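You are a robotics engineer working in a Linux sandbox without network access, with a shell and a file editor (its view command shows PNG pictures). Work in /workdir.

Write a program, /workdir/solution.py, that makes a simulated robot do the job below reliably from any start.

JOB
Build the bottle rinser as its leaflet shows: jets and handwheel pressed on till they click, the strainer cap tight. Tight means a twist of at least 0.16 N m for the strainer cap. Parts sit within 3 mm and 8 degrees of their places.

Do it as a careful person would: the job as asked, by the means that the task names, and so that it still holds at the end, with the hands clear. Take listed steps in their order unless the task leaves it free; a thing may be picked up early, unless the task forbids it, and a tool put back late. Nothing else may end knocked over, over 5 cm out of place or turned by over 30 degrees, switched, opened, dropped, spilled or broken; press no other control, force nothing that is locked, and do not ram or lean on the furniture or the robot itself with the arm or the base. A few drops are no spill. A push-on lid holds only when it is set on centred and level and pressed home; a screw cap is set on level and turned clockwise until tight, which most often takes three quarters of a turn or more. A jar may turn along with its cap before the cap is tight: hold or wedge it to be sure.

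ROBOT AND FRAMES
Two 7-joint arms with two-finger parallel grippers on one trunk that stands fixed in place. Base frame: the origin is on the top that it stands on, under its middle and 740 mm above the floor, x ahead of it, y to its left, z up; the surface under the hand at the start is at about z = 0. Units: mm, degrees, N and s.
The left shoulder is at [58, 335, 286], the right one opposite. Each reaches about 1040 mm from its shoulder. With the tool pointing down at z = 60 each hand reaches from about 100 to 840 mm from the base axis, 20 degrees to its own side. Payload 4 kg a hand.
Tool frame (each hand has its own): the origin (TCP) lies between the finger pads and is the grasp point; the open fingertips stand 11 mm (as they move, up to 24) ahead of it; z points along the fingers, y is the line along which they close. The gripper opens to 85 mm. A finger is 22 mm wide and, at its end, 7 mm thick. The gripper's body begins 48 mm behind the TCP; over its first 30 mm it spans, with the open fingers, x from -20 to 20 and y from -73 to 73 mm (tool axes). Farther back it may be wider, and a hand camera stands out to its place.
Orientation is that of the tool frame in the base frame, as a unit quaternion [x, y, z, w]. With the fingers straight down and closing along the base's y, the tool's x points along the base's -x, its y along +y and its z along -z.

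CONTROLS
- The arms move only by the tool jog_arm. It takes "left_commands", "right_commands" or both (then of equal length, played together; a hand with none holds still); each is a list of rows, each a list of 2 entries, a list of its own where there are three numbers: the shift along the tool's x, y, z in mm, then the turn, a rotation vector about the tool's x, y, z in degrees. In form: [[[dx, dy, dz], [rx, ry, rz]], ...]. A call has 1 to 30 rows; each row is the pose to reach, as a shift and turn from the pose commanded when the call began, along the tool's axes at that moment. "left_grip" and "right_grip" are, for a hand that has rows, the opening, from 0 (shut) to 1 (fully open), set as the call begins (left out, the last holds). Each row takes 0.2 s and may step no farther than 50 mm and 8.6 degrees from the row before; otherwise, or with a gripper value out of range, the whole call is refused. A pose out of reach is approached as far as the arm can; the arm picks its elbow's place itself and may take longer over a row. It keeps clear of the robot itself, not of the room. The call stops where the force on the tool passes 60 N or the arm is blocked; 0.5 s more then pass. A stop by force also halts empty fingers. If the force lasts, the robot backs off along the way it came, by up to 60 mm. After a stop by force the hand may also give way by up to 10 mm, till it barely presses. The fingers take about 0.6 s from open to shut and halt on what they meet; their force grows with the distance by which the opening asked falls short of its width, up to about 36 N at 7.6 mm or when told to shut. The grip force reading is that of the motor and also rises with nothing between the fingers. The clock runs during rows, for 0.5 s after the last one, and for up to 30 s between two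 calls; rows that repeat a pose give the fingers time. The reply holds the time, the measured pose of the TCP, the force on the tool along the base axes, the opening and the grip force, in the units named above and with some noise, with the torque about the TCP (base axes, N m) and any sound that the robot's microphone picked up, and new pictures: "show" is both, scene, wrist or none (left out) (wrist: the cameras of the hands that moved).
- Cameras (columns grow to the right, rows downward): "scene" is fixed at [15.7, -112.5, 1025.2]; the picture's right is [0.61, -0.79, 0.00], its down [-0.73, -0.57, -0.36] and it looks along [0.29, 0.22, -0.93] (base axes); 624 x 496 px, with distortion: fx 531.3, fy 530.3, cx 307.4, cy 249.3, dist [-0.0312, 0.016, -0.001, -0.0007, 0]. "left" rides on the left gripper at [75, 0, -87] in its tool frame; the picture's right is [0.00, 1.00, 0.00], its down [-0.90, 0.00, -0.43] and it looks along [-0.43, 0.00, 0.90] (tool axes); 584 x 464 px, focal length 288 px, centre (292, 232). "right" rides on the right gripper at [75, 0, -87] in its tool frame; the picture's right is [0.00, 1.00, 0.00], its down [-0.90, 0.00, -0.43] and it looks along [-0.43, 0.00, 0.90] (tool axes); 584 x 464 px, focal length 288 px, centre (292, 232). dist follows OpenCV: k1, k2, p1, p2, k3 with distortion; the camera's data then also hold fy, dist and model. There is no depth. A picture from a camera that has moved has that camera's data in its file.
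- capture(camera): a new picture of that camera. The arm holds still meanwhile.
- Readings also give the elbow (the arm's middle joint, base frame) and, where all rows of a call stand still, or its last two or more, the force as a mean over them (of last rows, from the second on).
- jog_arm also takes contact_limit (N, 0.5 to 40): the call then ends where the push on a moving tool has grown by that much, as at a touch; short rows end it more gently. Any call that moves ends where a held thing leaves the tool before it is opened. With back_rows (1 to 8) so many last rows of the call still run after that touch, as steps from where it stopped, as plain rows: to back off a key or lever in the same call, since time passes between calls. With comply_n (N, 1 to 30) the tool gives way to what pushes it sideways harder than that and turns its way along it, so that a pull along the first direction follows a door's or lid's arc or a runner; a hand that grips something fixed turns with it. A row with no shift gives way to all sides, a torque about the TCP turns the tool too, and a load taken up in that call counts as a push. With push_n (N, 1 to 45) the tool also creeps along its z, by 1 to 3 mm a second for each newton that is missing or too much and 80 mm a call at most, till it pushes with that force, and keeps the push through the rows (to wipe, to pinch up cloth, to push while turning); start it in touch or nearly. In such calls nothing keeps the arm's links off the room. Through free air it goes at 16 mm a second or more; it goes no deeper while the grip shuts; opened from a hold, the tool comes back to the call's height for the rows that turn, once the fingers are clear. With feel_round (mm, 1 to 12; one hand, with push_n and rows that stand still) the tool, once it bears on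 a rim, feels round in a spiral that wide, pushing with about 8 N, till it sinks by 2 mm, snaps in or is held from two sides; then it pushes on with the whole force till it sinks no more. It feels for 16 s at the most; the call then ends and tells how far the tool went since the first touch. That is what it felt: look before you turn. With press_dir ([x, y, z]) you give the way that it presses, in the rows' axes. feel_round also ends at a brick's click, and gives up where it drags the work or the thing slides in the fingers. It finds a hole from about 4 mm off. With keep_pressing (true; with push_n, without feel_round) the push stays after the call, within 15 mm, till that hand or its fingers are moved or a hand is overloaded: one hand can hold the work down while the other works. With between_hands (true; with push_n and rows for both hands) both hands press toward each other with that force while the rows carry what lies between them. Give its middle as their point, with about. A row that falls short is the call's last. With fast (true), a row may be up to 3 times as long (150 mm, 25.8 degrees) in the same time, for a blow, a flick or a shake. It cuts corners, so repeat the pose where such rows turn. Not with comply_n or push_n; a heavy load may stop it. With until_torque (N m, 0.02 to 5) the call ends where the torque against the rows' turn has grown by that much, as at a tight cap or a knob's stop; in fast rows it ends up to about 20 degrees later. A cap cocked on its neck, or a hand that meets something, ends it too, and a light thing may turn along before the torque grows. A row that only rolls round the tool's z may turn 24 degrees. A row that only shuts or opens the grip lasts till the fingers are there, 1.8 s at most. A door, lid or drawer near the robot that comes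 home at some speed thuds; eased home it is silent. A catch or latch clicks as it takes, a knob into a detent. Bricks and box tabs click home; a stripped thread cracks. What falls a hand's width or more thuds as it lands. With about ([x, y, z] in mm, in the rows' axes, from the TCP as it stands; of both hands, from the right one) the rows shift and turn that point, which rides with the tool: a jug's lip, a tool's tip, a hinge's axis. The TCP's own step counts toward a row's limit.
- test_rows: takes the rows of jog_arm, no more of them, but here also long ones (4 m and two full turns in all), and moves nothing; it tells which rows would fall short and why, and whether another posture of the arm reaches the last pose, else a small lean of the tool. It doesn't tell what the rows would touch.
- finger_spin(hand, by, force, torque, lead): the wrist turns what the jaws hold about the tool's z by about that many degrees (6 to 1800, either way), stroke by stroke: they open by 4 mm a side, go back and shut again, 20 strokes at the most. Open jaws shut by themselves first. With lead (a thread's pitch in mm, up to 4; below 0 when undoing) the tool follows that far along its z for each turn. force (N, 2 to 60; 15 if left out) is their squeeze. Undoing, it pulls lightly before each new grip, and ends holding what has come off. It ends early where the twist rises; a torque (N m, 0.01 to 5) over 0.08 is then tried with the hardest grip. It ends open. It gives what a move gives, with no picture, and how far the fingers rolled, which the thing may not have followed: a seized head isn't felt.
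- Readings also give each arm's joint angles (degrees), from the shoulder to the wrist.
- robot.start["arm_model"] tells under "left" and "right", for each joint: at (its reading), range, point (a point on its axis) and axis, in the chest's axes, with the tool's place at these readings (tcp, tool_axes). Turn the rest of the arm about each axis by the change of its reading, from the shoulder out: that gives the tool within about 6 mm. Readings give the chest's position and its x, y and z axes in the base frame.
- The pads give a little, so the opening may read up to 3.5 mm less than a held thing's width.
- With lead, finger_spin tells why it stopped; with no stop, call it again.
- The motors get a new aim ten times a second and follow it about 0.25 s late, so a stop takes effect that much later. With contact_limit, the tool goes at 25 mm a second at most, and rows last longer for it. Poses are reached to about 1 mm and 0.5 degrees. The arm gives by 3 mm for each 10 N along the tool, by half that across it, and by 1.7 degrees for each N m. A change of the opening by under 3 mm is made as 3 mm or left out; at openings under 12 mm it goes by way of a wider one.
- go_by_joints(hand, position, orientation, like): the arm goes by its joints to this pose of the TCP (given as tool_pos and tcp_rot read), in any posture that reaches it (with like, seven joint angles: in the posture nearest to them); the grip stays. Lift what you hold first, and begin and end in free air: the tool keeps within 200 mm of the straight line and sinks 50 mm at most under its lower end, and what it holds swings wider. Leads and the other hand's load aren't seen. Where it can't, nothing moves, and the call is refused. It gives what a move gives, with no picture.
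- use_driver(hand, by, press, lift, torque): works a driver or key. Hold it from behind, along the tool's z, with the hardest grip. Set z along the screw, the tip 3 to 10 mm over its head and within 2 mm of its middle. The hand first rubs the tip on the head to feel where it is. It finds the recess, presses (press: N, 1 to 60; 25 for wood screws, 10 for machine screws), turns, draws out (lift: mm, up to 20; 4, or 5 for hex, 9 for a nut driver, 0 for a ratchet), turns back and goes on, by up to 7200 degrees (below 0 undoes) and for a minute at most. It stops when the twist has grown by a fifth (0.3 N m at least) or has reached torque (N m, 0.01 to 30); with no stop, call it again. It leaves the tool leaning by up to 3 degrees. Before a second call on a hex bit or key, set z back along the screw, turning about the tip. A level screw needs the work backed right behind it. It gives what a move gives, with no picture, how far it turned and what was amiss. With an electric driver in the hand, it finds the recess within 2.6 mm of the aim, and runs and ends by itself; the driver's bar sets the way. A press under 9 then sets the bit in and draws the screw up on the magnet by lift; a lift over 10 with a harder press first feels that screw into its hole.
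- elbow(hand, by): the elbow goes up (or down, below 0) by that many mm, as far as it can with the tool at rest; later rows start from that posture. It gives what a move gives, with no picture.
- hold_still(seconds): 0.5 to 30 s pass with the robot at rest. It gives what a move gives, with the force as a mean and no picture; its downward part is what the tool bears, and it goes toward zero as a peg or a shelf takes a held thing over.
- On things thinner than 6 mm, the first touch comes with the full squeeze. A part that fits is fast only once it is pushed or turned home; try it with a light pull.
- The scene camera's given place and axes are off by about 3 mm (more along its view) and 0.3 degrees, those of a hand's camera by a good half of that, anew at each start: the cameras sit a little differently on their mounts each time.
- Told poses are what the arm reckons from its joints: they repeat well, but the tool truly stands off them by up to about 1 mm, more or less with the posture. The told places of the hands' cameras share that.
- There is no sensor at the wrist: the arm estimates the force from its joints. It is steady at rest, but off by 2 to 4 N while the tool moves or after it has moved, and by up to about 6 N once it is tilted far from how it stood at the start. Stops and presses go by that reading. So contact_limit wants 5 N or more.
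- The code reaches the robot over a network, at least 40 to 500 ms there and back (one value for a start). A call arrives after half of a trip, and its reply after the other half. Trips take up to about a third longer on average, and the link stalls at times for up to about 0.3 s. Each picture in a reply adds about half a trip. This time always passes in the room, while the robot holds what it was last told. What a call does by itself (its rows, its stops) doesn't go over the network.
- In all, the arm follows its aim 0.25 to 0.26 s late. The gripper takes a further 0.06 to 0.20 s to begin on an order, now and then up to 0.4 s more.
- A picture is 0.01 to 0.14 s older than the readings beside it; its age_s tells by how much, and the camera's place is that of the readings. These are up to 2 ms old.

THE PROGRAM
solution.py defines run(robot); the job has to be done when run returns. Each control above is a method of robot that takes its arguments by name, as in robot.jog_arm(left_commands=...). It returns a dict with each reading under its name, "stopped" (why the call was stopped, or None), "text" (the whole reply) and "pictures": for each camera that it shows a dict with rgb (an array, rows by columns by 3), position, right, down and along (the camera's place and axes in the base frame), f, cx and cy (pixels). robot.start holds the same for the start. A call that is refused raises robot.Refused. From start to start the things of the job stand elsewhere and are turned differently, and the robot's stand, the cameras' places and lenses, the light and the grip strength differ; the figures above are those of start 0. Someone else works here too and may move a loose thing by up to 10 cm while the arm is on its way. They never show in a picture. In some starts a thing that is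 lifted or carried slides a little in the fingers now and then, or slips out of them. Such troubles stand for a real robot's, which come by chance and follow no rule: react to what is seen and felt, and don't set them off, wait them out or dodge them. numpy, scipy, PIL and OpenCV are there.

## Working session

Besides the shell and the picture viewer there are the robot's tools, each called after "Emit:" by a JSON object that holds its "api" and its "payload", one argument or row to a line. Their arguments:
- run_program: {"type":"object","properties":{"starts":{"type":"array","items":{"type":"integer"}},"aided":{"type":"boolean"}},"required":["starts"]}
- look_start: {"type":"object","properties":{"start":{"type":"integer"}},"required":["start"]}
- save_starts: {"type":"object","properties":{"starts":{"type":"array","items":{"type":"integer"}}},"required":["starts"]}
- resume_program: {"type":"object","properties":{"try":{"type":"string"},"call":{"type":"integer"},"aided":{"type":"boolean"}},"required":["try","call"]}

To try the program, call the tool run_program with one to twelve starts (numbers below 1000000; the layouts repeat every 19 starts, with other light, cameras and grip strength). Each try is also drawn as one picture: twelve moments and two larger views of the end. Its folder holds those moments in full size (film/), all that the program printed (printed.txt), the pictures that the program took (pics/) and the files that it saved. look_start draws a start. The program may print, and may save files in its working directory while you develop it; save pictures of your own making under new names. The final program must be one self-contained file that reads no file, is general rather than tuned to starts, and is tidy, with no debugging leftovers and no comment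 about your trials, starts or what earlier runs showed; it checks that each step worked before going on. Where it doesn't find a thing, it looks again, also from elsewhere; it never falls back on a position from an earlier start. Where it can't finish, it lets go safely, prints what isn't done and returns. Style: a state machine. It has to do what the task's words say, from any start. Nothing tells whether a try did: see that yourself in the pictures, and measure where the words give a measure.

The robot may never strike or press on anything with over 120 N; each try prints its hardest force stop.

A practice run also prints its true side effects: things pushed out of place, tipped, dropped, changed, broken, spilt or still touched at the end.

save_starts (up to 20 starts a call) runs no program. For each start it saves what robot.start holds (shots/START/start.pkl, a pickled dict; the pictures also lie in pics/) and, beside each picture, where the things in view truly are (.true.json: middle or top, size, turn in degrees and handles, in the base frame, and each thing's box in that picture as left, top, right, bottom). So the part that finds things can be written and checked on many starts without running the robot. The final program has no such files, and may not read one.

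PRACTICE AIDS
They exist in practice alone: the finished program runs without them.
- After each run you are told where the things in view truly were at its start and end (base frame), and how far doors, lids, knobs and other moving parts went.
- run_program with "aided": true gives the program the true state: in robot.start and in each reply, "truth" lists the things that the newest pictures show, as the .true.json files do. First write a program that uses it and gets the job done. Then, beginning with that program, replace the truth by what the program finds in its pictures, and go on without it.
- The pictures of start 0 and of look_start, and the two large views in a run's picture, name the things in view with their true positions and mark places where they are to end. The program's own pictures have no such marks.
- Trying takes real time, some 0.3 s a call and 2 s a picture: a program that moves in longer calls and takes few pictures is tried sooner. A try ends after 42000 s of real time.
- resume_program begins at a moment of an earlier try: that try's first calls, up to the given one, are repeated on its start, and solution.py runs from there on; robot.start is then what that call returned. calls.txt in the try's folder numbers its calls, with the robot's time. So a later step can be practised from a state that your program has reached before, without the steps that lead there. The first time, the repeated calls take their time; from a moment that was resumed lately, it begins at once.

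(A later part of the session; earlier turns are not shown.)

```bash
cd /workdir && cat src/e_plan.py && cat src/a_geom.py
```

```text
# ---------------------------------------------------------------- planning

# width, shut: the part's width where it is gripped, and the opening asked to hold it.
# band, heights, contact: the stretch of its axis that has this width, places to grip, and the wanted length of contact.
# pitch, spread: the best slant of the hand against it, and a slant by which that may well be missed. A ring is held
# so that the camera looks down its bore, since an error in depth then does no harm.
# mouth, entered, home: the level of its foot over the plate when on its seat's rim, when let go, and when fitted.
Spec = namedtuple("Spec", "width shut band heights contact pitch spread mouth entered home")
SPECS = {"strainer": Spec(17.6, 14.0, (1, 33), (19, 24, 28), 10, 8, 45, 22.4, 8.0, 1.0),
         "cap": Spec(34.6, 28.0, (1, 26), (13, 18), 15, 0, 45, 22.4, 19.0, 12.5),
         "handwheel": Spec(35.6, 28.0, (10, 22), (16,), 11, 0, 45, 19.7, 14.0, 10.0),
         "seal": Spec(34.0, 32.3, (0.5, 8.5), (4.5,), 7, 28, 16, 12.4, 11.0, 0.0),
         "cone": Spec(52.0, 48.0, (12.5, 28), (20,), 13, 10, 30, 12.4, 9.0, 9.0),
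         "jet": Spec(13.6, 0.0, (17, 74), (32, 44, 52, 60), 20, 0, 47, 12.4, 6.0, 3.0)}
RELEASE = 9.0
SPINS = turn(UP, np.arange(0.0, 360.0, 10.0))
BOOM = np.linspace((30, 0, 100, 45), (-130, 0, 780, 55), 14)

Choice = namedtuple("Choice", "cost index pos rot q")
Grasp = namedtuple("Grasp", "cost part pos rot q opening direct")


class Trouble(Exception):
    """Something didn't go as planned."""


def shell(boxes, step):
    """Points on the faces of boxes."""
    points = []
    for low, high in boxes:
        lines = [np.linspace(a, b, int(np.ceil((b - a) / step)) + 1) for a, b in zip(low, high)]
        grid = np.stack(np.meshgrid(*lines), -1).reshape(-1, 3)
        points.append(grid[(np.isclose(grid, low) | np.isclose(grid, high)).any(1)])
    return np.concatenate(points)


@functools.lru_cache(maxsize=None)
def gripper(width, opened):
    """Points (tool frame) on the fingers and on the rest of the hand, as it opens from one width to another."""
    boxes = finger_boxes(width, opened)
    fingers = [0, 1, 5, 6]
    return shell(boxes[fingers], 3.5), shell(np.concatenate([np.delete(boxes, fingers, 0), WRIST_BOXES]), 8.0)


@functools.lru_cache(maxsize=None)
def holds(kind):
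    """Ways to hold a part, in groups of one pitch and height.

    A group gives the part's axes and the places of its foot (tool frame), their costs, and the cost of putting it in so.
    """
    spec, groups = SPECS[kind], []
    tip = finger_reach(spec.width)
    spots = np.array([(x, 0, tip - depth) for x in (0, -3, 3, -5.5, 5.5, -7.5, 7.5)
                      for depth in (0.8, 1.6, 2.4, 3.5, 5, 6.5, 8, 10, 13, 17)])
    line = np.arange(spec.band[0] + 0.25, spec.band[1], 0.5)
    for pitch in range(-100, 101, 10):
        rot = tool_axes(0.0, pitch).T
        slant = ((pitch - spec.pitch) / spec.spread) ** 2 + 0.5 * (pitch < -20) + 6.0 * (pitch > 75)
        for height in spec.heights:
            feet = spots - height * rot[:, 2]
            x, _, z = np.moveaxis(feet[:, None] + line[:, None] * rot[:, 2], 2, 0)
            inside = np.minimum(11 - np.abs(x), np.minimum(tip - z, z - tip + 37))
            length = 0.5 * (inside > 0).sum(1)
            cost = (4 * np.maximum(0, 1 - length / spec.contact) + 0.3 * np.maximum(0, min(6, spec.contact / 2) - inside.max(1))
                    + 0.03 * np.abs(spots[:, 0]))
            good = length > 0.5 * spec.contact
            groups.append((rot, feet[good], cost[good], slant))
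    return groups


def spun(thing, rot):
    """The tool's axes, over all spins about a part's axis, when the part has the given axes in the tool's frame."""
    return frame(thing.axis, UP) @ SPINS @ rot.T


def way_in(rot):
    """The direction, as near to upward as can be, from which open fingers come down over a part."""
    return unit(UP - rot[2, 1] * rot[:, 1])


class Planner:
    """Plans for one arm, clear of the terrain, of the camera's boom and of the other arm."""

    # For the fingers and for the rest of the hand: the least height over the terrain, and the cost of coming
    # within each radius of it. Within the first radius, that height may be missed by GRAZE at the most.
    GRAZE = 2.0
    MARGINS = ((1.4, ((0, 6.0), (2, 3.0), (4, 1.0), (8, 0.4))), (4.0, ((6, 6.0), (10, 1.5), (16, 0.5))))

    def __init__(self, arm, other, terrain, floor, firm=None):
        """The hand travels above the level floor. firm is what it must not touch, if less than the whole terrain."""
        self.arm, self.chain, self.terrain, self.floor, self.firm = arm, arm.chain, terrain, floor, firm or terrain
        self.obstacles = np.concatenate([BOOM, other.chain.balls(other.q)[0], other.column()])

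    def crowding(self, body, pos, rot):
        """The cost of the hand's nearness to things, for a batch of poses; endless where it meets firm ones."""
        cost = np.zeros(len(pos))
        for points, (least, grades) in zip(body, self.MARGINS):
            world = pos[:, None] + points @ rot.transpose(0, 2, 1)
            cells, level = Terrain.cells(world), world[..., 2] - least
            cost[(level + self.GRAZE < self.firm.widened(grades[0][0])[cells]).any(1)] = np.inf
            for radius, price in grades:
                cost += price * (level < self.terrain.widened(radius)[cells]).any(1)
            cost += np.minimum(3 * np.maximum(0, (self.terrain.heights[cells] - level).max(1)), 10)
        return cost

    def room(self, q):
        """How far the arm's links keep from everything, for a batch of postures."""
        balls = self.chain.balls(q)
        links = balls[:, :Chain.LINKS]
        over = (links[..., 2] - links[..., 3] - self.terrain.height(links, 44)).min(1)
        apart = np.linalg.norm(balls[:, :, None, :3] - self.obstacles[:, :3], axis=3)
        return np.minimum(over, (apart - balls[..., 3:] - self.obstacles[:, 3]).min((1, 2)))

    def posture(self, pos, rot):
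        """The best posture for a pose and its cost, which is endless if there is none."""
        q = self.chain.postures(pos, rot)
        if not len(q):
            return None, np.inf
        room, margin, places = self.room(q), self.chain.margin(q), self.chain.forward(q)[0]
        cost = (np.maximum(0, 680 - places[:, 3, 2]) / 300 + (np.maximum(0, 16 - margin) / 9) ** 2
                + np.maximum(0, 50 - room) / 30 + 0.6 * (q[:, 5] < 0) + 0.6 * (q[:, 1] < -10)
                + np.abs(q[:, [0, 2, 4]]).sum(1) / 700 + np.abs(q - self.arm.q).max(1) / 500)
        behind_boom = ((places[:, :6, 0] < 130) & (self.arm.side * places[:, :6, 1] < 130)).any(1)
        cost[(room < 8) | (margin < 3) | behind_boom | (np.abs(q[:, 0]) > 120)] = np.inf
        for shunned in self.arm.shunned:
            cost[np.abs(q - shunned).max(1) < 25] = np.inf
        return q[cost.argmin()], cost.min()

    def choose(self, pos, rot, prior, body, further=None):
        """The cheapest of many tool poses, or None. further(index, posture) gives a cost that is slow to reckon."""
        order = np.argsort(prior)
        best, queue = Choice(np.inf, *[None] * 4), []
        for start in range(0, len(order), 24):
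            batch = order[start:start + 24]
            for cost, index in zip(prior[batch] + self.crowding(body, pos[batch], rot[batch]), batch):
                heapq.heappush(queue, (cost, index))
            floor = prior[order[start + 24]] if start + 24 < len(order) else np.inf
            while queue and queue[0][0] <= floor and queue[0][0] < best.cost - 0.5:
                cost, index = heapq.heappop(queue)
                q, strain = self.posture(pos[index], rot[index])
                cost += strain
                if further and cost < best.cost:
                    cost += further(index, q)
                if cost < best.cost:
                    best = Choice(cost, index, pos[index], rot[index], q)
            if floor >= best.cost - 0.5:
                break
        return best if best.cost < np.inf else None

    def lift(self, points, pos, rot, least, way=UP):
        """How far from a pose, along a way, points of the tool's frame stand well clear of the terrain."""
        lifts = np.arange(least, 180.0, 4.0)
        return lifts[np.argmax(self.clears(points, pos + lifts[:, None] * way, rot[None], 6, 13))]

    def shifted(self, q, pos, rot, rounds=6):
        """The posture that the arm comes to on a short way from q to a pose, or None if it can't."""
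        q, miss = self.chain.follow(q, pos, rot, rounds)
        return q[0] if miss[0] < 1 and self.chain.margin(q)[0] > 1 and self.room(q)[0] > 0 else None

    def vantage(self, point, depth, side, hint):
        """A pose, turned about like the hint, from which the hand's camera shows a point well."""
        pitches = np.repeat((-50, -35, -20, 0, 15, 30, 45), 24)
        rot = tool_axes(np.tile(np.arange(0.0, 360.0, 15.0), 7), pitches)
        pos = point - rot @ (49 - 0.3 * depth, side, depth)
        prior = angle(rot[..., 1], hint[:, 1]) / 120 + ((pitches - 8) / 30) ** 2
        width = int(self.arm.width)
        points = np.concatenate(gripper(width, width))
        return self.choose(pos, rot, prior, gripper(width, width),
                           lambda i, q: 0.0 if self.clears(points, pos[[i]], rot[[i]], 10, 16)[0] else np.inf)

    def placing(self, held, goals):
        """A pose that brings a held part to one of the goals, given with their costs; index tells which."""
        width = SPECS[held.kind].width
        rot = np.concatenate([spun(goal, frame(held.axis)) for goal, _ in goals])
        pos = np.repeat([goal.pos for goal, _ in goals], len(SPINS), 0) - rot @ held.pos
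        prior = np.repeat([cost for _, cost in goals], len(SPINS)) + 3 * np.abs(rot[:, 2, 1]) + 0.5 * (1 + rot[:, 2, 2])
        usable = np.flatnonzero((rot[:, 2, 2] < 0.2) & (np.abs(rot[:, 2, 1]) < 0.5))
        pos, rot = pos[usable], rot[usable]
        best = self.choose(pos, rot, prior[usable], gripper(width, width + RELEASE),
                           lambda i, q: np.inf if self.shifted(q, pos[i] + 70 * UP, rot[i]) is None else 0.0)
        return best and best._replace(index=usable[best.index] // len(SPINS))

    def upright(self, point, width, opened, axis):
        """A pose, fingers down, with the fingertips at a point; they close the way that an axis leans."""
        rot = SPINS @ tool_axes(0.0)
        pos = np.tile(point + finger_reach(width) * UP, (len(rot), 1))
        return self.choose(pos, rot, 8 * np.abs(rot[:, :, 0] @ axis), gripper(width, opened))

    def grips(self, part, opening, direct, noise):
        """Tool poses at which the fingertips go round a part, each with its cost and with how the part is then held."""
        options, tip = [], finger_reach(SPECS[part.kind].width)
        corners = np.array([(x, y * (opening / 2 + 7.5), tip) for x in (-11, 11) for y in (-1, 1)])
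        for axes, feet, costs, slant in holds(part.kind):
            rots = spun(part, axes)
            for rot in rots[(rots[:, 2, 2] < -0.25) & (np.abs(rots[:, 2, 1]) < 0.8)]:
                places = part.pos - feet @ rot.T
                world = places[:, None] + corners @ rot.T
                free = np.flatnonzero((world[..., 2] > self.firm.height(world)).all(1))
                lean = (angle(rot[:, 2], -UP) / 50) ** 2 + abs(rot[2, 1]) + slant * (1.0 if direct else 0.1) + noise()
                low = world[..., 2].min(1) < self.firm.height(world).max(1) + 1.4
                options += [(places[i], rot, costs[i] + lean, Thing(part.kind, feet[i], axes))
                            for i in free[np.argsort((costs + low)[free])[:3]]]
        return options

    def grasp(self, part, goals, direct, noise):
        """The best grasp of a part from which it can be brought to one of the goals, or None."""
        width, found, placings = SPECS[part.kind].width, [], {}
        for gap, price in ((9.0, 0.0), (5.0, 0.8), (2.5, 2.5)):
            options = self.grips(part, width + 2 * gap, direct, noise)
            if not options:
                continue
            pos, rot, prior, helds = (np.array(column) for column in zip(*options))
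            if found and found[-1].cost < price + prior.min() + 1.5:
                break
            body = gripper(width, width + 2 * gap)

            def further(i, q):
                path = pos[i] + np.array([8.0, 18.0, 30.0, 60.0])[:, None] * way_in(rot[i])
                if self.shifted(q, path[-1], rot[i]) is None:
                    return np.inf
                key = (*np.round(helds[i].axis, 2), *np.round(helds[i].pos / 4))
                if key not in placings:
                    placings[key] = self.placing(helds[i], goals)
                swept = self.crowding(body, path, np.tile(rot[i], (len(path), 1, 1))).max()
                return 0.3 * swept + (placings[key].cost if placings[key] else np.inf)

            best = self.choose(pos, rot, prior + price, body, further)
            if best:
                found.append(Grasp(best.cost, part, best.pos, best.rot, best.q, width + 2 * gap, direct))
        return min(found, key=lambda grasp: grasp.cost, default=None)

    def clears(self, points, pos, rot, radius, height):
        world = pos[:, None] + points @ rot.transpose(0, 2, 1)
        return (world[..., 2] > np.maximum(self.terrain.height(world, radius), self.floor) + height).all(1)

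    def leg_cost(self, points, start, end):
        """What a move by the joints costs beyond its length: endless if it would meet something or stray."""
        q = np.linspace(start, end, int(np.abs(end - start).max() / 2.5) + 3)
        places, _, rot = self.chain.forward(q)
        pos = places[:, 7]
        if (segment_distance(pos, pos[0], pos[-1]).max() > 170 or pos[:, 2].min() < min(pos[0, 2], pos[-1, 2]) - 35
                or self.room(q)[1:].min() < 0 or not self.clears(points, pos, rot, 4, 4)[1:].all()):
            return np.inf
        gone = np.abs(q - start).max(1)
        midway = np.minimum(gone, gone[-1] - gone) > 7
        return 0.0 if self.clears(points, pos[midway], rot[midway], 18, 16).all() else 150.0

    def route(self, points, goal, banned):
        """Postures by which the arm can go from where it is to a goal posture, or None."""
        start = self.chain.follow(self.arm.q, self.arm.pos, self.arm.rot)[0][0]
        nodes = [start, goal]
        ends = self.chain.forward(nodes)[0][:, 7]
        for share in (0.0, 0.25, 0.5, 0.75, 1.0):
            q = start + share * (goal - start)
            rot = self.chain.forward(q)[2][0]
            level = ends[0] + share * (ends[1] - ends[0])
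            level[2] = max(level[2], 130.0 * (0 < share < 1))
            nodes += [self.shifted(q, level + lift * UP, rot, 12) for lift in (40, 100, 190)]
        rest = self.posture(self.arm.rest, tool_axes(90.0 * self.arm.side))[0]
        nodes += [] if rest is None else [np.append(rest[:6], roll) for roll in (start[6], goal[6])]
        nodes = [node for node in nodes if node is not None]
        queue, reached = [(0.0, (0,), True)], set()
        while queue:
            cost, path, checked = heapq.heappop(queue)
            if path[-1] in reached or cost == np.inf:
                continue
            if not checked:
                leg = nodes[path[-2]], nodes[path[-1]]
                if not any(np.abs(np.subtract(leg, other)).max() < 3 for other in banned):
                    heapq.heappush(queue, (cost + self.leg_cost(points, *leg), path, True))
                continue
            if path[-1] == 1:
                return [nodes[index] for index in path]
            reached.add(path[-1])
            for index, node in enumerate(nodes):
                heapq.heappush(queue, (cost + 15 + np.abs(node - nodes[path[-1]]).max(), path + (index,), False))
        return None
import enum
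import functools
import heapq
import re
from collections import namedtuple

import cv2
import numpy as np
from scipy import ndimage
from scipy.spatial.transform import Rotation

UP = np.array([0.0, 0.0, 1.0])
HANDS = ("left", "right")
SIDE = {"left": 1.0, "right": -1.0}


# ---------------------------------------------------------------- geometry

def unit(v):
    v = np.asarray(v, float)
    return v / np.maximum(np.linalg.norm(v, axis=-1, keepdims=True), 1e-9)


def turn(axis, degrees):
    """Rotation matrices about a unit axis; both arguments may be batches."""
    vec = np.asarray(axis, float) * np.radians(degrees)[..., None]
    return Rotation.from_rotvec(vec.reshape(-1, 3)).as_matrix().reshape(vec.shape + (3,))


def heading(degrees):
    a = np.radians(degrees)
    return np.stack([np.cos(a), np.sin(a), np.zeros_like(a)], -1)


def angle(a, b):
    return np.degrees(np.arccos(np.clip(np.sum(unit(a) * unit(b), -1), -1, 1)))


def frame(z, hint=(1.0, 0.0, 0.0)):
    """Axes (as columns) with the given z, and x as near to the hint as can be."""
    x = np.asarray(hint, float) - np.dot(hint, z) * z
    if np.linalg.norm(x) < 1e-6:
        x = np.cross(z, (0.3, 0.9, 0.1))
    x = unit(x)
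    return np.stack([x, np.cross(z, x), z], 1)


def align(a, b):
    """The least rotation that takes direction a to direction b."""
    axis = np.cross(a, b)
    return turn(unit(axis) if np.linalg.norm(axis) > 1e-9 else frame(a)[:, 0], angle(a, b))


def tool_axes(yaw, pitch=0.0):
    """Fingers down, camera toward the heading yaw; pitch swings the fingers toward the camera's side."""
    return turn(UP, yaw) @ turn((0.0, -1.0, 0.0), pitch) @ np.diag([1.0, -1.0, -1.0])


def wrap(degrees):
    return (degrees + 180.0) % 360.0 - 180.0


def segment_distance(points, a, b):
    ab = b - a
    t = np.clip(np.sum((points - a) * ab, -1) / np.maximum(np.sum(ab * ab, -1), 1e-9), 0, 1)
    return np.linalg.norm(points - a - t[..., None] * ab, axis=-1)


# ---------------------------------------------------------------- arm kinematics

class Chain:
    """Forward and inverse kinematics of one arm, from the robot's own model of it."""

    SWIVELS = np.arange(-100.0, 101.0, 10.0)
    # The joint at which a link begins, a share of the link's length, and the arm's radius there.
    BALLS = np.array([(1, 0.5, 50), (1, 0.67, 50), (1, 0.83, 55), (1, 1, 60), (3, 0.2, 50), (3, 0.4, 45), (3, 0.6, 45),
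                      (3, 0.8, 45), (3, 1, 48), (5, 0.18, 45), (5, 0.36, 42), (5, 0.55, 85), (5, 0.75, 90), (5, 0.95, 55)])
    LINKS = 11

    def __init__(self, model, chest):
        points = np.array(list(model["point"]) + [model["tcp"]], float) + chest
        axes = unit(model["axis"])
        tool = np.array(model["tool_axes"], float).T
        for j, reading in enumerate(model["at"]):
            undo = turn(axes[j], -reading)
            points[j + 1:] = (points[j + 1:] - points[j]) @ undo.T + points[j]
            axes[j + 1:] = axes[j + 1:] @ undo.T
            tool = undo @ tool
        self.points, self.axes = points, axes
        self.tool = Rotation.from_matrix(tool).as_matrix()
        self.range = np.array(model["range"], float)
        self.signs = np.sign(axes.sum(1))
        self.shoulder = np.array([points[0, 0], points[0, 1], points[1, 2]])
        self.upper, self.fore, self.hand = np.diff(points[[1, 3, 5, 7], 2])

    def forward(self, q):
        """Joint places with the TCP last, joint axes, and tool axes, for a batch of postures."""
        q = np.atleast_2d(q)
        rot = np.tile(np.eye(3), (len(q), 1, 1))
        places, axes = [np.tile(self.points[0], (len(q), 1))], []
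        for j in range(7):
            axes.append(rot @ self.axes[j])
            rot = rot @ turn(self.axes[j], q[:, j])
            places.append(places[-1] + rot @ (self.points[j + 1] - self.points[j]))
        return np.stack(places, 1), np.stack(axes, 1), rot @ self.tool

    def follow(self, q, pos, rot, rounds=3):
        """The postures near q that reach the pose, and how far they miss it."""
        q = np.array(np.atleast_2d(q), float)
        for _ in range(rounds):
            places, axes, now = self.forward(q)
            twist = Rotation.from_matrix(rot @ now.transpose(0, 2, 1)).as_rotvec()
            error = np.concatenate([pos - places[:, 7], 300.0 * twist], 1)
            jac = np.concatenate([np.cross(axes, places[:, 7:] - places[:, :7]), 300.0 * axes], 2)
            gram = jac.transpose(0, 2, 1) @ jac + 25.0 * np.eye(6)
            q += np.degrees(jac @ np.linalg.solve(gram, error[..., None]))[..., 0].clip(-20, 20)
        return q, np.linalg.norm(pos - self.forward(q)[0][:, 7], axis=1)

    def balls(self, q):
        """Balls (x, y, z, radius) round the upper arm, the forearm, the wrist and the gripper."""
        places = self.forward(q)[0]
        link, share, radius = self.BALLS.T
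        start, end = places[:, link.astype(int)], places[:, link.astype(int) + 2]
        centres = start + share[:, None] * (end - start)
        return np.dstack([centres, np.broadcast_to(radius, centres.shape[:2])])

    def margin(self, q):
        return np.minimum(q - self.range[:, 0], self.range[:, 1] - q).min(-1)

    def postures(self, pos, rot):
        """Postures within the joints' ranges that reach a pose, over all elbow places and flips."""
        wrist = pos - self.hand * rot[:, 2]
        span = np.linalg.norm(wrist - self.shoulder)
        along = (self.upper ** 2 - self.fore ** 2 + span ** 2) / (2 * span)
        if abs(along) >= self.upper:
            return np.zeros((0, 7))
        line = (wrist - self.shoulder) / span
        rim = turn(line, self.SWIVELS) @ frame(line, UP)[:, 0]
        elbow = self.shoulder + along * line + np.sqrt(self.upper ** 2 - along ** 2) * rim
        chain, angles = np.eye(3), []
        for direction in (unit(elbow - self.shoulder), unit(wrist - elbow), rot[:, 2]):
            local = (direction[..., None, :] @ chain)[..., 0, :]
            angles += [np.degrees(np.arctan2(local[:, 1], local[:, 0])), angle(local, UP)]
            chain = chain @ turn(UP, angles[-2]) @ turn((0.0, 1.0, 0.0), angles[-1])
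        rest = chain.transpose(0, 2, 1) @ rot @ self.tool.T
        q = np.stack(angles + [np.degrees(np.arctan2(rest[:, 1, 0], rest[:, 0, 0]))], 1)
        q = np.concatenate([q, q * (1, -1, 1, 1, 1, 1, 1) + (180, 0, 180, 0, 0, 0, 0)])
        q = np.concatenate([q, q * (1, 1, 1, 1, 1, -1, 1) + (0, 0, 0, 0, 180, 0, 180)])
        q = wrap(q * self.signs)
        q = q[self.margin(q) > -3.0]
        if not len(q):
            return q
        q, miss = self.follow(q, pos, rot)
        return q[(miss < 1.0) & (self.margin(q) > 0.0)]
```

```bash
cd /workdir && cat src/d_world.py
```

```text
# ---------------------------------------------------------------- the bench

class Terrain:
    """A height map of the bench."""

    CELL = 2.0
    CORNER = np.array([-200.0, -900.0])
    CELLS = (550, 900)
    PLACES = np.moveaxis(np.indices(CELLS), 0, -1) * CELL + CORNER

    def __init__(self, heights=0.0, parts=()):
        self.heights = np.full(self.CELLS, heights, np.float32)
        self.grown = {}
        for part in parts:
            self.add_points(part.at(part.shape.skin))

    @classmethod
    def cells(cls, points):
        index = ((np.asarray(points)[..., :2] - cls.CORNER) / cls.CELL + 0.5).astype(int)
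        return np.clip(index[..., 0], 0, cls.CELLS[0] - 1), np.clip(index[..., 1], 0, cls.CELLS[1] - 1)

    @classmethod
    def local(cls, thing):
        """The cells' places in the frame of an upright thing."""
        return (cls.PLACES - thing.pos[:2]) @ thing.rot[:2, :2]

    def add_points(self, points):
        np.maximum.at(self.heights, self.cells(points), points[:, 2].astype(np.float32))

    def add_block(self, thing, low, high):
        """A block in a thing's frame, from its low corner (x, y) to its high one (x, y, z)."""
        x, y = np.meshgrid(np.arange(low[0], high[0] + 0.1), np.arange(low[1], high[1] + 0.1))
        self.add_points(thing.at(np.stack([x.ravel(), y.ravel(), np.full(x.size, high[2])], 1)))

    def widened(self, radius):
        """The map of the greatest heights within a radius."""
        if radius not in self.grown:
            size = 2 * int(round(radius / self.CELL)) + 1
            self.grown[radius] = cv2.dilate(self.heights, cv2.getStructuringElement(cv2.MORPH_ELLIPSE, (size, size)))
        return self.grown[radius]

    def height(self, points, radius=0):
        return self.widened(radius)[self.cells(points)]

    def gaps(self, thing):
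        """The least and the most that a part may float over what lies under it, if it is placed to within 4 mm."""
        skin = thing.at(thing.shape.skin[::9])
        under = self.height(skin + 4.0 * heading(np.arange(0.0, 360.0, 60.0))[:, None])
        gaps = np.percentile(skin[:, 2] - under, 3, axis=1)
        return gaps.min(), gaps.max()

    def hides(self, points, eye):
        path = points + unit(eye - points) * np.array([5.0, 10.0, 17.0, 26.0])[:, None, None]
        return (path[..., 2] < self.height(path)).any(0)

    def meet(self, view, pixel, lift):
        """Where a pixel's ray first comes within lift of the ground."""
        path = view.on_level(pixel, np.arange(140.0, -1.0, -2.0)[:, None])
        return path[np.argmax(path[:, 2] <= self.height(path) + lift)]


COUNTS = {"jet": 4, "seal": 4, "handwheel": 1, "cap": 1, "cone": 4, "strainer": 1}
FOUND = {"jet": 0.33, "seal": 0.4, "handwheel": 0.36, "cap": 0.45, "cone": 0.48, "strainer": 0.42}
SURE = {"jet": 0.48, "seal": 0.6, "handwheel": 0.5, "cap": 0.62, "cone": 0.68, "strainer": 0.62}
SEATED = {"jet": 0.25, "seal": 0.4, "handwheel": 0.4, "cap": 0.65, "cone": 0.5, "strainer": 0.6}
# The colours that hold true over the shining plate and in the hand's shadow.
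HUES = ("blue", "red", "orange")


class Bench:
    """What is known of the bench: the fixed things, the loose parts and the fitted ones."""

    def __init__(self, shoulders):
        self.board = self.base = self.leaflet = self.cloth = None
        self.loose, self.fitted, self.refuted = [], {}, []
        self.stands = np.zeros(Terrain.CELLS)
        for centre, radius, top in [(shoulder[:2], 48, 340) for shoulder in shoulders] + [((12, 0), 62, 105)]:
            self.stands[np.linalg.norm(Terrain.PLACES - centre, axis=2) < radius] = top
        self.barred = self.stands > 0
        unexplored = np.maximum(140, 1.39 * (Terrain.PLACES[..., 0] - 440))
        self.fixed = np.maximum(self.stands, unexplored)
        # The level below which a part may lie that hasn't been seen.
        self.unseen = 100.0

    def furnish(self, board, base, leaflet, cloth):
        self.board, self.base, self.leaflet, self.cloth = board, base, leaflet, cloth
        ground = Terrain(np.maximum(self.stands, 135 * cloth))
        ground.add_block(board, (-130, -350), (130, 350, 0))
        ground.add_block(board, (83, -306), (113, -110, RACK_Z - BOARD_Z))
        ground.add_block(base, (-82, -113), (82, 113, 0))
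        ground.add_block(base, (82, -95), (104, -81, -5))
        ground.add_block(base, STEM_PLACE[:2] - 11, STEM_PLACE + (11, 11, 0))
        for post, place in SHAPES["base"].posts:
            ground.add_points(base.at(post.skin + place))
        behind, along = np.moveaxis(Terrain.local(leaflet), 2, 0)
        slope = np.where((behind > -1) & (np.abs(along) < 213), 2 + 1.39 * behind, 0)
        self.fixed = np.maximum(ground.heights, np.where(behind > 230, 900, slope))
        self.barred = (self.stands > 0) | cloth | (slope > 15) | (behind > 200)

    def refit_edges(self, views):
        """Places the board and the leaflet as near pictures show them, since an arm errs a little with its posture."""
        board, leaflet = (fit(thing, views, (1.5, 1.5, 0.05, 0.01, 0.01, 0.3), (5, 4, 3, 2), others=self.parts())
                          for thing in (self.board, self.leaflet))
        self.furnish(board, self.base, leaflet, self.cloth)

    def parts(self, without=None):
        return [part for part in self.loose + list(self.fitted.values()) if part is not without]

    def terrain(self, without=None):
        return Terrain(self.fixed, self.parts(without))

    def on_base(self, part):
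        x, y, z = (part.centre - self.base.pos) @ self.base.rot
        return abs(x) < 85 and abs(y) < 115 and z > 0

    def lacking(self, kind):
        return COUNTS[kind] - sum(part.kind == kind for part in self.parts())

    def update(self, views, near=None):
        """Measures anew the loose parts that the pictures show, and seeks those that are lacking."""
        ground = Terrain(self.fixed, self.fitted.values())
        doubtful = []
        for part in list(self.loose):
            seeing = best_views(views, part.centre, 4)
            if len(seeing) < 2 or (near is not None and np.linalg.norm(part.centre - near) > 130):
                continue
            again = settle(part, seeing, ground, neighbours(part, self.parts(part)))
            if again.score > FOUND[part.kind]:
                part.pos, part.rot, part.score = again.pos, again.rot, again.score
            else:
                self.refuted.append(part)
            if again.score < SURE[part.kind]:
                self.loose.remove(part)
                doubtful += [part] * (again.score > FOUND[part.kind])
        for kind in COUNTS:
            if self.lacking(kind):
                options = [part for part in doubtful if part.kind == kind]
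                options += find_parts(kind, self.lacking(kind), views, ground, self.barred, self.parts())
                for part in sorted(options, key=self.belief, reverse=True):
                    if self.lacking(kind) and not any(overlaps(part, other) for other in self.parts()):
                        self.adopt(part, doubtful)
        self.unseen = 42.0

    def belief(self, part):
        """A part's score, less for an odd stance, an odd place, or a place that a close look has refuted."""
        refuted = sum(old.kind == part.kind and overlaps(old, part) for old in self.refuted)
        odd = part.kind != "jet" and part.axis[2] < 0.9 and abs(part.axis[2]) > 0.15
        far = (np.abs((part.centre - self.board.pos) @ self.board.rot)[:2] > (270, 470)).any()
        return part.score * 0.7 ** refuted * 0.85 ** (int(odd) + int(far or self.on_base(part)))

    def adopt(self, part, earlier):
        """Adds a loose part; one that lies where an earlier one lay carries on that one's record."""
        for old in earlier:
            if old is not part and old.kind == part.kind and overlaps(old, part):
                old.pos, old.rot, old.score = part.pos, part.rot, part.score
                part = old
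        self.loose.append(part)

    def free_spots(self, near, side):
        """Two roomy places, on the board or beside it, where a hand can put a part down."""
        heights = self.terrain().heights
        x, y = np.moveaxis(Terrain.PLACES, 2, 0)
        room = sum(ndimage.distance_transform_edt((np.abs(heights - level) < 1) & ~self.barred) for level in (0, BOARD_Z))
        merit = np.minimum(room * Terrain.CELL, 75) - 0.06 * np.hypot(x - near[0], y - near[1])
        merit[(x < 170) | (x > 470) | (side * y < -40) | (side * y > 440) | (np.hypot(x - 60, side * y - 335) < 190)] = -99
        spots = []
        for _ in range(2):
            cell = np.unravel_index(merit.argmax(), merit.shape)
            spots.append(np.append(Terrain.PLACES[cell], heights[cell]))
            merit[np.hypot(x - x[cell], y - y[cell]) < 70] = -99
        return spots


# ---------------------------------------------------------------- finding things

def stances(kind):
    """Directions that a loose part's axis may have."""
    rings = {"jet": [(0, 1), (15, 8), (30, 16), (45, 24), (60, 30), (73, 36), (84, 40), (95, 48), (107, 36), (120, 24),
                     (140, 16), (160, 8)],
             "strainer": [(0, 1), (35, 8), (65, 12), (90, 16)],
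             "seal": [(0, 1), (30, 8), (55, 10), (85, 8)],
             "cone": [(0, 1), (27, 8), (58, 12), (90, 12), (120, 10), (150, 8), (180, 1)]}
    rings = rings.get(kind, [(0, 1), (25, 6), (60, 12), (90, 16), (120, 12), (155, 6), (180, 1)])
    return np.concatenate([np.sin(np.radians(tilt)) * heading(np.arange(count) * 360.0 / count)
                           + np.cos(np.radians(tilt)) * UP for tilt, count in rings])


def slide(thing, view, radius):
    """Shifts a thing on its level, by up to radius, to where it matches a picture best."""
    points, tangents, weights, spots, colours = thing.outline(view.pos)
    if ((points - view.pos) @ view.rot[:, 2]).min() < 40:
        return thing
    uv = view.project(points)
    du, dv = unit(view.project(points + 0.1 * tangents) - uv).T
    middle = view.project(thing.centre)
    reach = int(radius * view.f / ((thing.centre - view.pos) @ view.rot[:, 2])) + 2
    low = np.floor(uv.min(0)).astype(int) - 2
    width, height = np.ceil(uv.max(0)).astype(int) + 3 - low
    window = np.float32([[1, 0, reach - low[0]], [0, 1, reach - low[1]]])

    def match(image, pixels, values):
        pattern = np.zeros((height, width) + image.shape[2:], np.float32)
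        col, row = (np.round(pixels).astype(int) - low).clip(0, (width - 1, height - 1)).T
        np.add.at(pattern, (row, col), values)
        patch = cv2.warpAffine(image, window, (width + 2 * reach, height + 2 * reach), flags=cv2.INTER_NEAREST)
        return cv2.matchTemplate(patch, pattern, cv2.TM_CCORR)

    doubled = np.stack([dv * dv - du * du, -2 * du * dv], 1) * (weights / weights.sum())[:, None]
    merit = cv2.GaussianBlur(match(view.grain(thing.kind), uv, doubled), (0, 0), 0.7)
    if len(spots):
        merit *= sum(match(view.colour(name), view.project(spots[colours == name]), 1.0 / len(spots))
                     for name in set(colours)) ** 2
    _, best, _, where = cv2.minMaxLoc(merit)
    found = thing.shifted(view.on_level(middle + where - reach, thing.centre[2]) - thing.centre)
    found.score = best
    return found


def agreement(thing, view, others=(), margin=2.0, hues=None):
    """How well a picture bears a thing out (0 to 1), and the share of the thing that it shows.

    With hues, only those of the thing's colours are asked for.
    """
    _, uv, normals, weights, share = view.trace(thing, others, margin)
    if len(uv) < 8:
        return 0.0, 0.0
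    doubled = np.stack([normals[:, 0] ** 2 - normals[:, 1] ** 2, 2 * normals[:, 0] * normals[:, 1]], 1)
    along = np.sum(sample(view.grain(thing.kind), uv[None])[0] * doubled, 1)
    score = max(0.0, float(along @ weights / weights.sum()))
    spots, colours = thing.outline(view.pos)[3:]
    shown = view.shows(spots, margin)
    for other in others:
        shown &= ~other.hides(spots, view.pos)
    for name in set(colours[shown]).intersection(hues or colours):
        score *= float(sample(view.colour(name), view.project(spots[shown & (colours == name)])[None]).mean())
    return score, share


def judge(thing, views, others=(), least=2, hues=None):
    """Sets a thing's score from the pictures that show enough of it, the better ones counting more."""
    scores = [score for score, share in (agreement(thing, view, others, hues=hues) for view in views) if share > 0.3]
    scores = sorted(scores + [0.0] * (least - len(scores)), reverse=True)
    thing.score = float(np.average(scores, weights=0.6 ** np.arange(len(scores))))
    return thing


def by_score(thing):
    return thing.score


def neighbours(thing, parts):
    return [part for part in parts if np.linalg.norm((part.centre - thing.centre)[:2]) < 100]


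def best_views(views, point, count, size=20.0):
    """The pictures that show a place whole, nearest and steepest first."""
    around = point + size * heading(np.arange(0.0, 360.0, 60.0))
    showing = [view for view in views if view.shows(around).all() and angle(view.pos - point, UP) < 58]
    return sorted(showing, key=lambda v: np.linalg.norm(v.pos - point) ** 2 / (v.pos[2] - point[2]))[:count]


def settle(thing, views, ground, others=()):
    """Fits a part to the pictures. It is taken to stand upright where that suits them nearly as well."""
    others = [ground, *others]
    ray = (views[0].pos - thing.centre) / (views[0].pos[2] - thing.centre[2])
    thing = max((judge(thing.shifted(rise * ray), views, others) for rise in (0, -4, 4, -8, 8)), key=by_score)
    options = [thing, thing.flipped()] if thing.kind == "cap" else [thing]
    thing = max((judge(fit(option, views, (5, 5, 5, 15, 15, 15), (4, 3, 3, 2, 2, 1.5), others=others), views, others)
                 for option in options), key=by_score)
    if thing.kind in ("seal", "strainer") and thing.axis[2] < 0:
        thing = judge(thing.flipped(), views, others)
    foot = ground.height(thing.centre + 7.0 * heading(np.arange(0.0, 360.0, 45.0)))
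    if thing.kind == "jet" or thing.axis[2] < 0.8 or np.ptp(foot) > 1:
        return thing
    upright = Thing(thing.kind, (*thing.centre[:2], foot[0]), np.eye(3))
    upright = judge(fit(upright, views, (5, 5, 0.3, 0.01, 0.01, 0.01), (4, 3, 2, 1.5), others=others), views, others)
    return upright if upright.score > 0.92 * thing.score else thing


@functools.lru_cache(maxsize=28)
def cue(kind, view):
    """A map of where a picture hints at a part of a kind, and the size in pixels of such a hint."""
    size = (9.0 if kind == "jet" else 1.4 * SHAPES[kind].radius) * view.f / view.pos[2]
    strength = {"seal": lambda: view.colour("blue"),
                "handwheel": lambda: view.colour("red"),
                "jet": lambda: view.colour("orange"),
                "cap": lambda: 0.5 * view.colour("dark") * view.colour("grey"),
                "cone": lambda: 1.5 * np.linalg.norm(view.grain(kind), axis=2) * view.colour("white"),
                "strainer": lambda: np.linalg.norm(view.grain(kind), axis=2) * view.colour("pale")}[kind]()
    return cv2.GaussianBlur(strength, (0, 0), 0.5 * size), size


def hints(kind, view, ground, barred):
    """The places and pixels at which a picture hints at a part of a kind."""
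    strength, size = cue(kind, view)
    peaks = (strength == ndimage.maximum_filter(strength, int(size) + 3)) & (strength > 0.22)
    found = []
    for pixel in np.argwhere(peaks)[:200, ::-1]:
        point = ground.meet(view, pixel, 12.0)
        if (angle(view.pos - point, UP) < 52 and not barred[Terrain.cells(point)] and view.shows(point[None], 6.0)[0]
                and all(np.linalg.norm(point - other) > 8 for other, _ in found)):
            found.append((point, pixel))
    return found


def jet_guesses(view, pixel, views, ground):
    """Poses of a jet whose orange tip shows at a pixel; the other pictures tell the tip's height."""
    path = view.on_level(pixel, np.arange(4.0, 135.0, 2.0)[:, None])
    seen = np.array([other.shows(path) for other in views])
    orange = np.array([sample(cue("jet", other)[0], other.project(path)[None])[0] for other in views])
    tip = path[np.argmax((seen * (orange - 0.15)).sum(0))]
    jets = [Thing("jet", tip - 72.0 * axis, frame(axis)) for axis in stances("jet")]
    return [jet for jet in jets if rests(jet, ground, 5.0)]


def guesses(kind, view, pixel, ground):
    """Poses, over all stances, of a part that rests on the ground where a pixel looks."""
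    shape = SHAPES[kind]
    floor = float(ground.height(ground.meet(view, pixel, 12.0)))
    depths = [(axis, -((shape.skin[::7] - shape.middle) @ frame(axis)[2]).min()) for axis in stances(kind)]
    return [Thing.about(kind, view.on_level(pixel, floor + depth), axis) for axis, depth in depths]


def overlaps(a, b):
    """Whether two parts would take up the same room."""
    if a.kind == b.kind == "jet":
        return min(np.linalg.norm(a.at((0, 0, z)) - b.at((0, 0, z))) for z in (13, 40, 73)) < 9
    if a.kind != b.kind and "cone" in (a.kind, b.kind):
        return np.linalg.norm(a.centre - b.centre) < 6
    cores = [np.linspace(t.at((0, 0, 8)), t.at((0, 0, 73)), 14) if t.kind == "jet" else t.centre[None] for t in (a, b)]
    apart = np.linalg.norm(cores[0][:, None] - cores[1], axis=2).min()
    return apart < 0.6 * sum(6 if t.kind == "jet" else min(t.shape.radius, t.shape.height) for t in (a, b))


def rests(part, ground, slack=0.0):
    """Whether a part lies on the ground, or is a jet that stands in a hole."""
    stands_in_hole = part.kind == "jet" and part.axis[2] > 0.95
    least, most = ground.gaps(part)
    return most > -5 - slack - 11 * stands_in_hole and least < 12 + slack


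def find_parts(kind, wanted, views, ground, barred, known):
    """Parts of a kind that the pictures show, other than the known ones; upright ones are sought first."""
    found, seeds = [], []

    def explained(view, point):
        parts = [part for part in known if part.kind != "cone" or kind == "cone"]
        parts += [part for part in found if part.score > SURE[kind]]
        return any(part.hides((point + (point - view.pos) * (part.kind == kind))[None], view.pos)[0] for part in parts)

    hinted = [(view, point, pixel) for view in views for point, pixel in hints(kind, view, ground, barred)]
    for view, point, pixel in sorted(hinted, key=lambda seed: np.linalg.norm(seed[0].pos - seed[1])):
        if sum(np.linalg.norm(point - other) < 14 for _, other, _ in seeds) < 2 and not explained(view, point):
            options = jet_guesses(view, pixel, views, ground) if kind == "jet" else guesses(kind, view, pixel, ground)
            seeds.append((view, point, options))
    radius = {"jet": 4.0, "cone": 24.0}.get(kind, 12.0)
    for upright in (True, False):
        leads = [(view, point, sorted((slide(guess, view, radius) for guess in options
                                       if (guess.axis[2] > 0.99) == upright), key=by_score, reverse=True)[:3])
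                 for view, point, options in seeds if not explained(view, point)]
        leads = sorted((lead for lead in leads if lead[2]), key=lambda lead: -lead[2][0].score)
        for view, point, options in leads[:12 if upright else 45]:
            if sum(part.score > SURE[kind] for part in found) >= wanted:
                return found
            if explained(view, point):
                continue
            options = [settle(guess, [view] + [v for v in best_views(views, guess.centre, 4) if v is not view][:3],
                              ground) for guess in options if guess.score > 0.18]
            options = [part for part in options if part.score > FOUND[kind] and rests(part, ground)
                       and not any(overlaps(part, other) and other.score > part.score for other in found)]
            if options:
                part = max(options, key=by_score)
                found = [other for other in found if not overlaps(part, other)] + [part]
    return found


def colour_votes(views, name, level):
    """For each cell of the bench, the share of the pictures showing it in which it has a colour."""
    cells = Terrain.PLACES[::2, ::2].reshape(-1, 2)
    points = np.column_stack([cells, np.full(len(cells), level)])
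    votes, counts = np.zeros(len(points)), np.zeros(len(points))
    for view in views:
        shown = np.linalg.norm(points - view.pos, axis=1) < 1.7 * view.pos[2]
        shown[shown] = view.shows(points[shown], 8.0)
        col, row = np.round(view.project(points[shown])).astype(int).T
        votes[shown] += view.colour(name)[row, col]
        counts[shown] += 1
    share = (votes / np.maximum(counts, 1)).reshape(Terrain.CELLS[0] // 2, -1)
    return np.kron(share, np.ones((2, 2)))


def find_board(views, yellow):
    labels, count = ndimage.label(yellow)
    if not count:
        return None
    patch = labels == np.argmax(np.bincount(labels[yellow]))
    centre, size, degrees = cv2.minAreaRect(Terrain.PLACES[patch].astype(np.float32))
    if abs(max(size) - 700) > 40 or abs(min(size) - 260) > 40:
        return None
    yaw = (degrees + (90 if size[0] > size[1] else 0) + 90) % 180 - 90
    board = Thing("board", (*centre, BOARD_Z), turn(UP, yaw))
    return fit(board, views, (10, 10, 0.05, 0.01, 0.01, 3), (8, 6, 4, 3, 2))


def find_base(views, board, yellow, shape):
    depth = ndimage.distance_transform_edt(~yellow & (np.abs(Terrain.local(board)) < (130, 350)).all(2))
    centre = np.append(Terrain.PLACES[depth > 0.9 * depth.max()].mean(0), PLATE_Z)
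    seeing = best_views(views, centre, 4, 70.0)
    if not seeing:
        return None
    options = [slide(Thing("base", centre, turn(UP, yaw) @ board.rot, shape), seeing[0], 30.0)
               for yaw in np.arange(0.0, 360.0, 3.0)]
    base = fit(max(options, key=by_score), seeing, (10, 10, 0.5, 0.01, 0.01, 5), (5, 4, 3, 3, 2))
    return base if judge(base, seeing).score > 0.2 else None


def find_leaflet(views, board):
    """The leaflet leans back beyond the board; its lower edge is placed first, then its sides."""

    def contrast(leaflet, points, inward):
        total = []
        for view in views:
            inner, outer = leaflet.at(points + inward), leaflet.at(points - inward)
            shown = view.shows(inner, 6.0) & (np.linalg.norm(inner - view.pos, axis=1) < 450)
            if shown.any():
                pair = np.stack([view.project(inner[shown]), view.project(outer[shown])])
                total += list(np.clip(-np.diff(sample(view.log, pair)[..., 1], axis=0)[0], -0.4, 0.4))
        return np.sum(total) / (len(total) + 5)

    def best(options, points, inward):
        return max(options, key=lambda leaflet: contrast(leaflet, points, inward))

    views = [view for view in views if view.shows(board.at([(190, y, 0) for y in range(-200, 201, 50)])).sum() > 1]
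    lower, inward = np.array([(0, y, 2.0) for y in range(-140, 141, 20)]), np.array([2.5, 0, 1.5])
    leaflet = best([Thing("leaflet", board.at((x, 0, -BOARD_Z)), turn(UP, yaw) @ board.rot)
                    for x in range(140, 270, 3) for yaw in range(-8, 9)], lower, inward)
    if contrast(leaflet, lower, inward) < 0.05:
        return None
    ends = np.array([(0.723 * z, y, z + 2) for z in range(5, 120, 12) for y in (-210, 210)])
    leaflet = best([leaflet.shifted(y * leaflet.rot[:, 1]) for y in range(-180, 181, 3)], ends, ends * (0, -3 / 210, 0))
    return fit(leaflet, views, (3, 3, 0.1, 0.01, 0.01, 1), (2, 2, 1.5))


def find_furniture(views, assembly):
    """The board, the base, the leaflet and the cells under the cloth; None if one of the three isn't seen."""
    yellow = ndimage.binary_opening(colour_votes(views, "yellow", BOARD_Z) > 0.45, iterations=2)
    board = find_board(views, yellow)
    base = board and find_base(views, board, yellow, assembly)
    leaflet = base and find_leaflet(views, board)
    cloth = ndimage.binary_opening(colour_votes(views, "blue", 45.0) > 0.4, iterations=14)
    return leaflet and (board, base, leaflet, ndimage.binary_dilation(cloth, iterations=8))


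def held_pose(held, view, others, give):
    """Fits a held part (tool frame) to a picture; it may have slid and swung between the pads.

    One picture tells little of depth, so slides are taken to go downward. Of a squat part it tells little of a swing.
    give is how far the part may be expected to have been pushed up between the pads.
    """
    pos, rot = view.tool_pos, view.tool_rot
    down = unit(-rot[2] * (1, 0, 1))
    ways = np.stack([np.cross((0.0, 1.0, 0.0), down), (0.0, 1.0, 0.0), down], 1)
    pads = np.array([0.0, 0.0, finger_reach(SPECS[held.kind].width) - 8.0])
    squat = held.kind in ("cap", "handwheel", "seal")

    def fitted(guess, depth, swing):
        slack = (2.0, 0.5, depth, 0.7, swing, 0.7)
        return judge(fit(guess, [view], slack, (5, 4, 3, 2, 2, 1.5), rot @ ways, others, 1.0), [view], others, 1, HUES)

    def sought(swings):
        guesses = [held.moved(pads - spin @ pads + ways @ (aside, 0, drop), spin).moved(pos, rot)
                   for spin in turn((0.0, 1.0, 0.0), swings) for drop in range(-6, 13, 3) for aside in (0, -2.5, 2.5)]
        guesses.sort(key=lambda guess: -agreement(guess, view, others, 1.0, HUES)[0])
        return max((fitted(guess, 1.0, 0.3 if len(swings) == 1 else 3.0) for guess in guesses[:4]), key=by_score)

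    def ends(part):
        return view.project(part.at([(0, 0, 0), (0, 0, part.shape.height)]))

    best = fitted(held.moved(pos, rot), 0.15 + give, 0.2 if squat else 2.0)
    for swings, gain in ((np.zeros(1), 1.2), (np.arange(-30.0, 31.0, 6.0), 1.6 if squat else 1.2)):
        if best.score < 0.8 * max(held.score, SURE[held.kind]):
            other = sought(swings)
            if other.score > max(gain * best.score, 0.3) and np.abs(ends(other) - ends(best)).max() > 2.5:
                best = other
    found = best.seen_from(pos, rot) if best.score > 0.15 else held.shifted(0.0)
    found.score = best.score
    return found


def seated_pose(home, rise, views, others):
    """Fits a part that was left on its seat, up to rise over its home and maybe askew."""

    def judged(part):
        return judge(part, views, others, hues=HUES)

    options = [home.shifted(level * UP) for level in np.arange(0.0, rise + 3.0, 3.0)]
    options += [Thing.about(home.kind, home.centre + (rise - 3) * UP + 3 * way, unit(UP + 0.3 * way))
                for way in heading(np.arange(0.0, 360.0, 60.0))]
    options = sorted(map(judged, options), key=by_score, reverse=True)[:4]
    return max((judged(fit(option, views, (3, 3, 3, 8, 8, 8), (4, 3, 3, 2, 2, 1.5), others=others))
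                for option in options), key=by_score)
```

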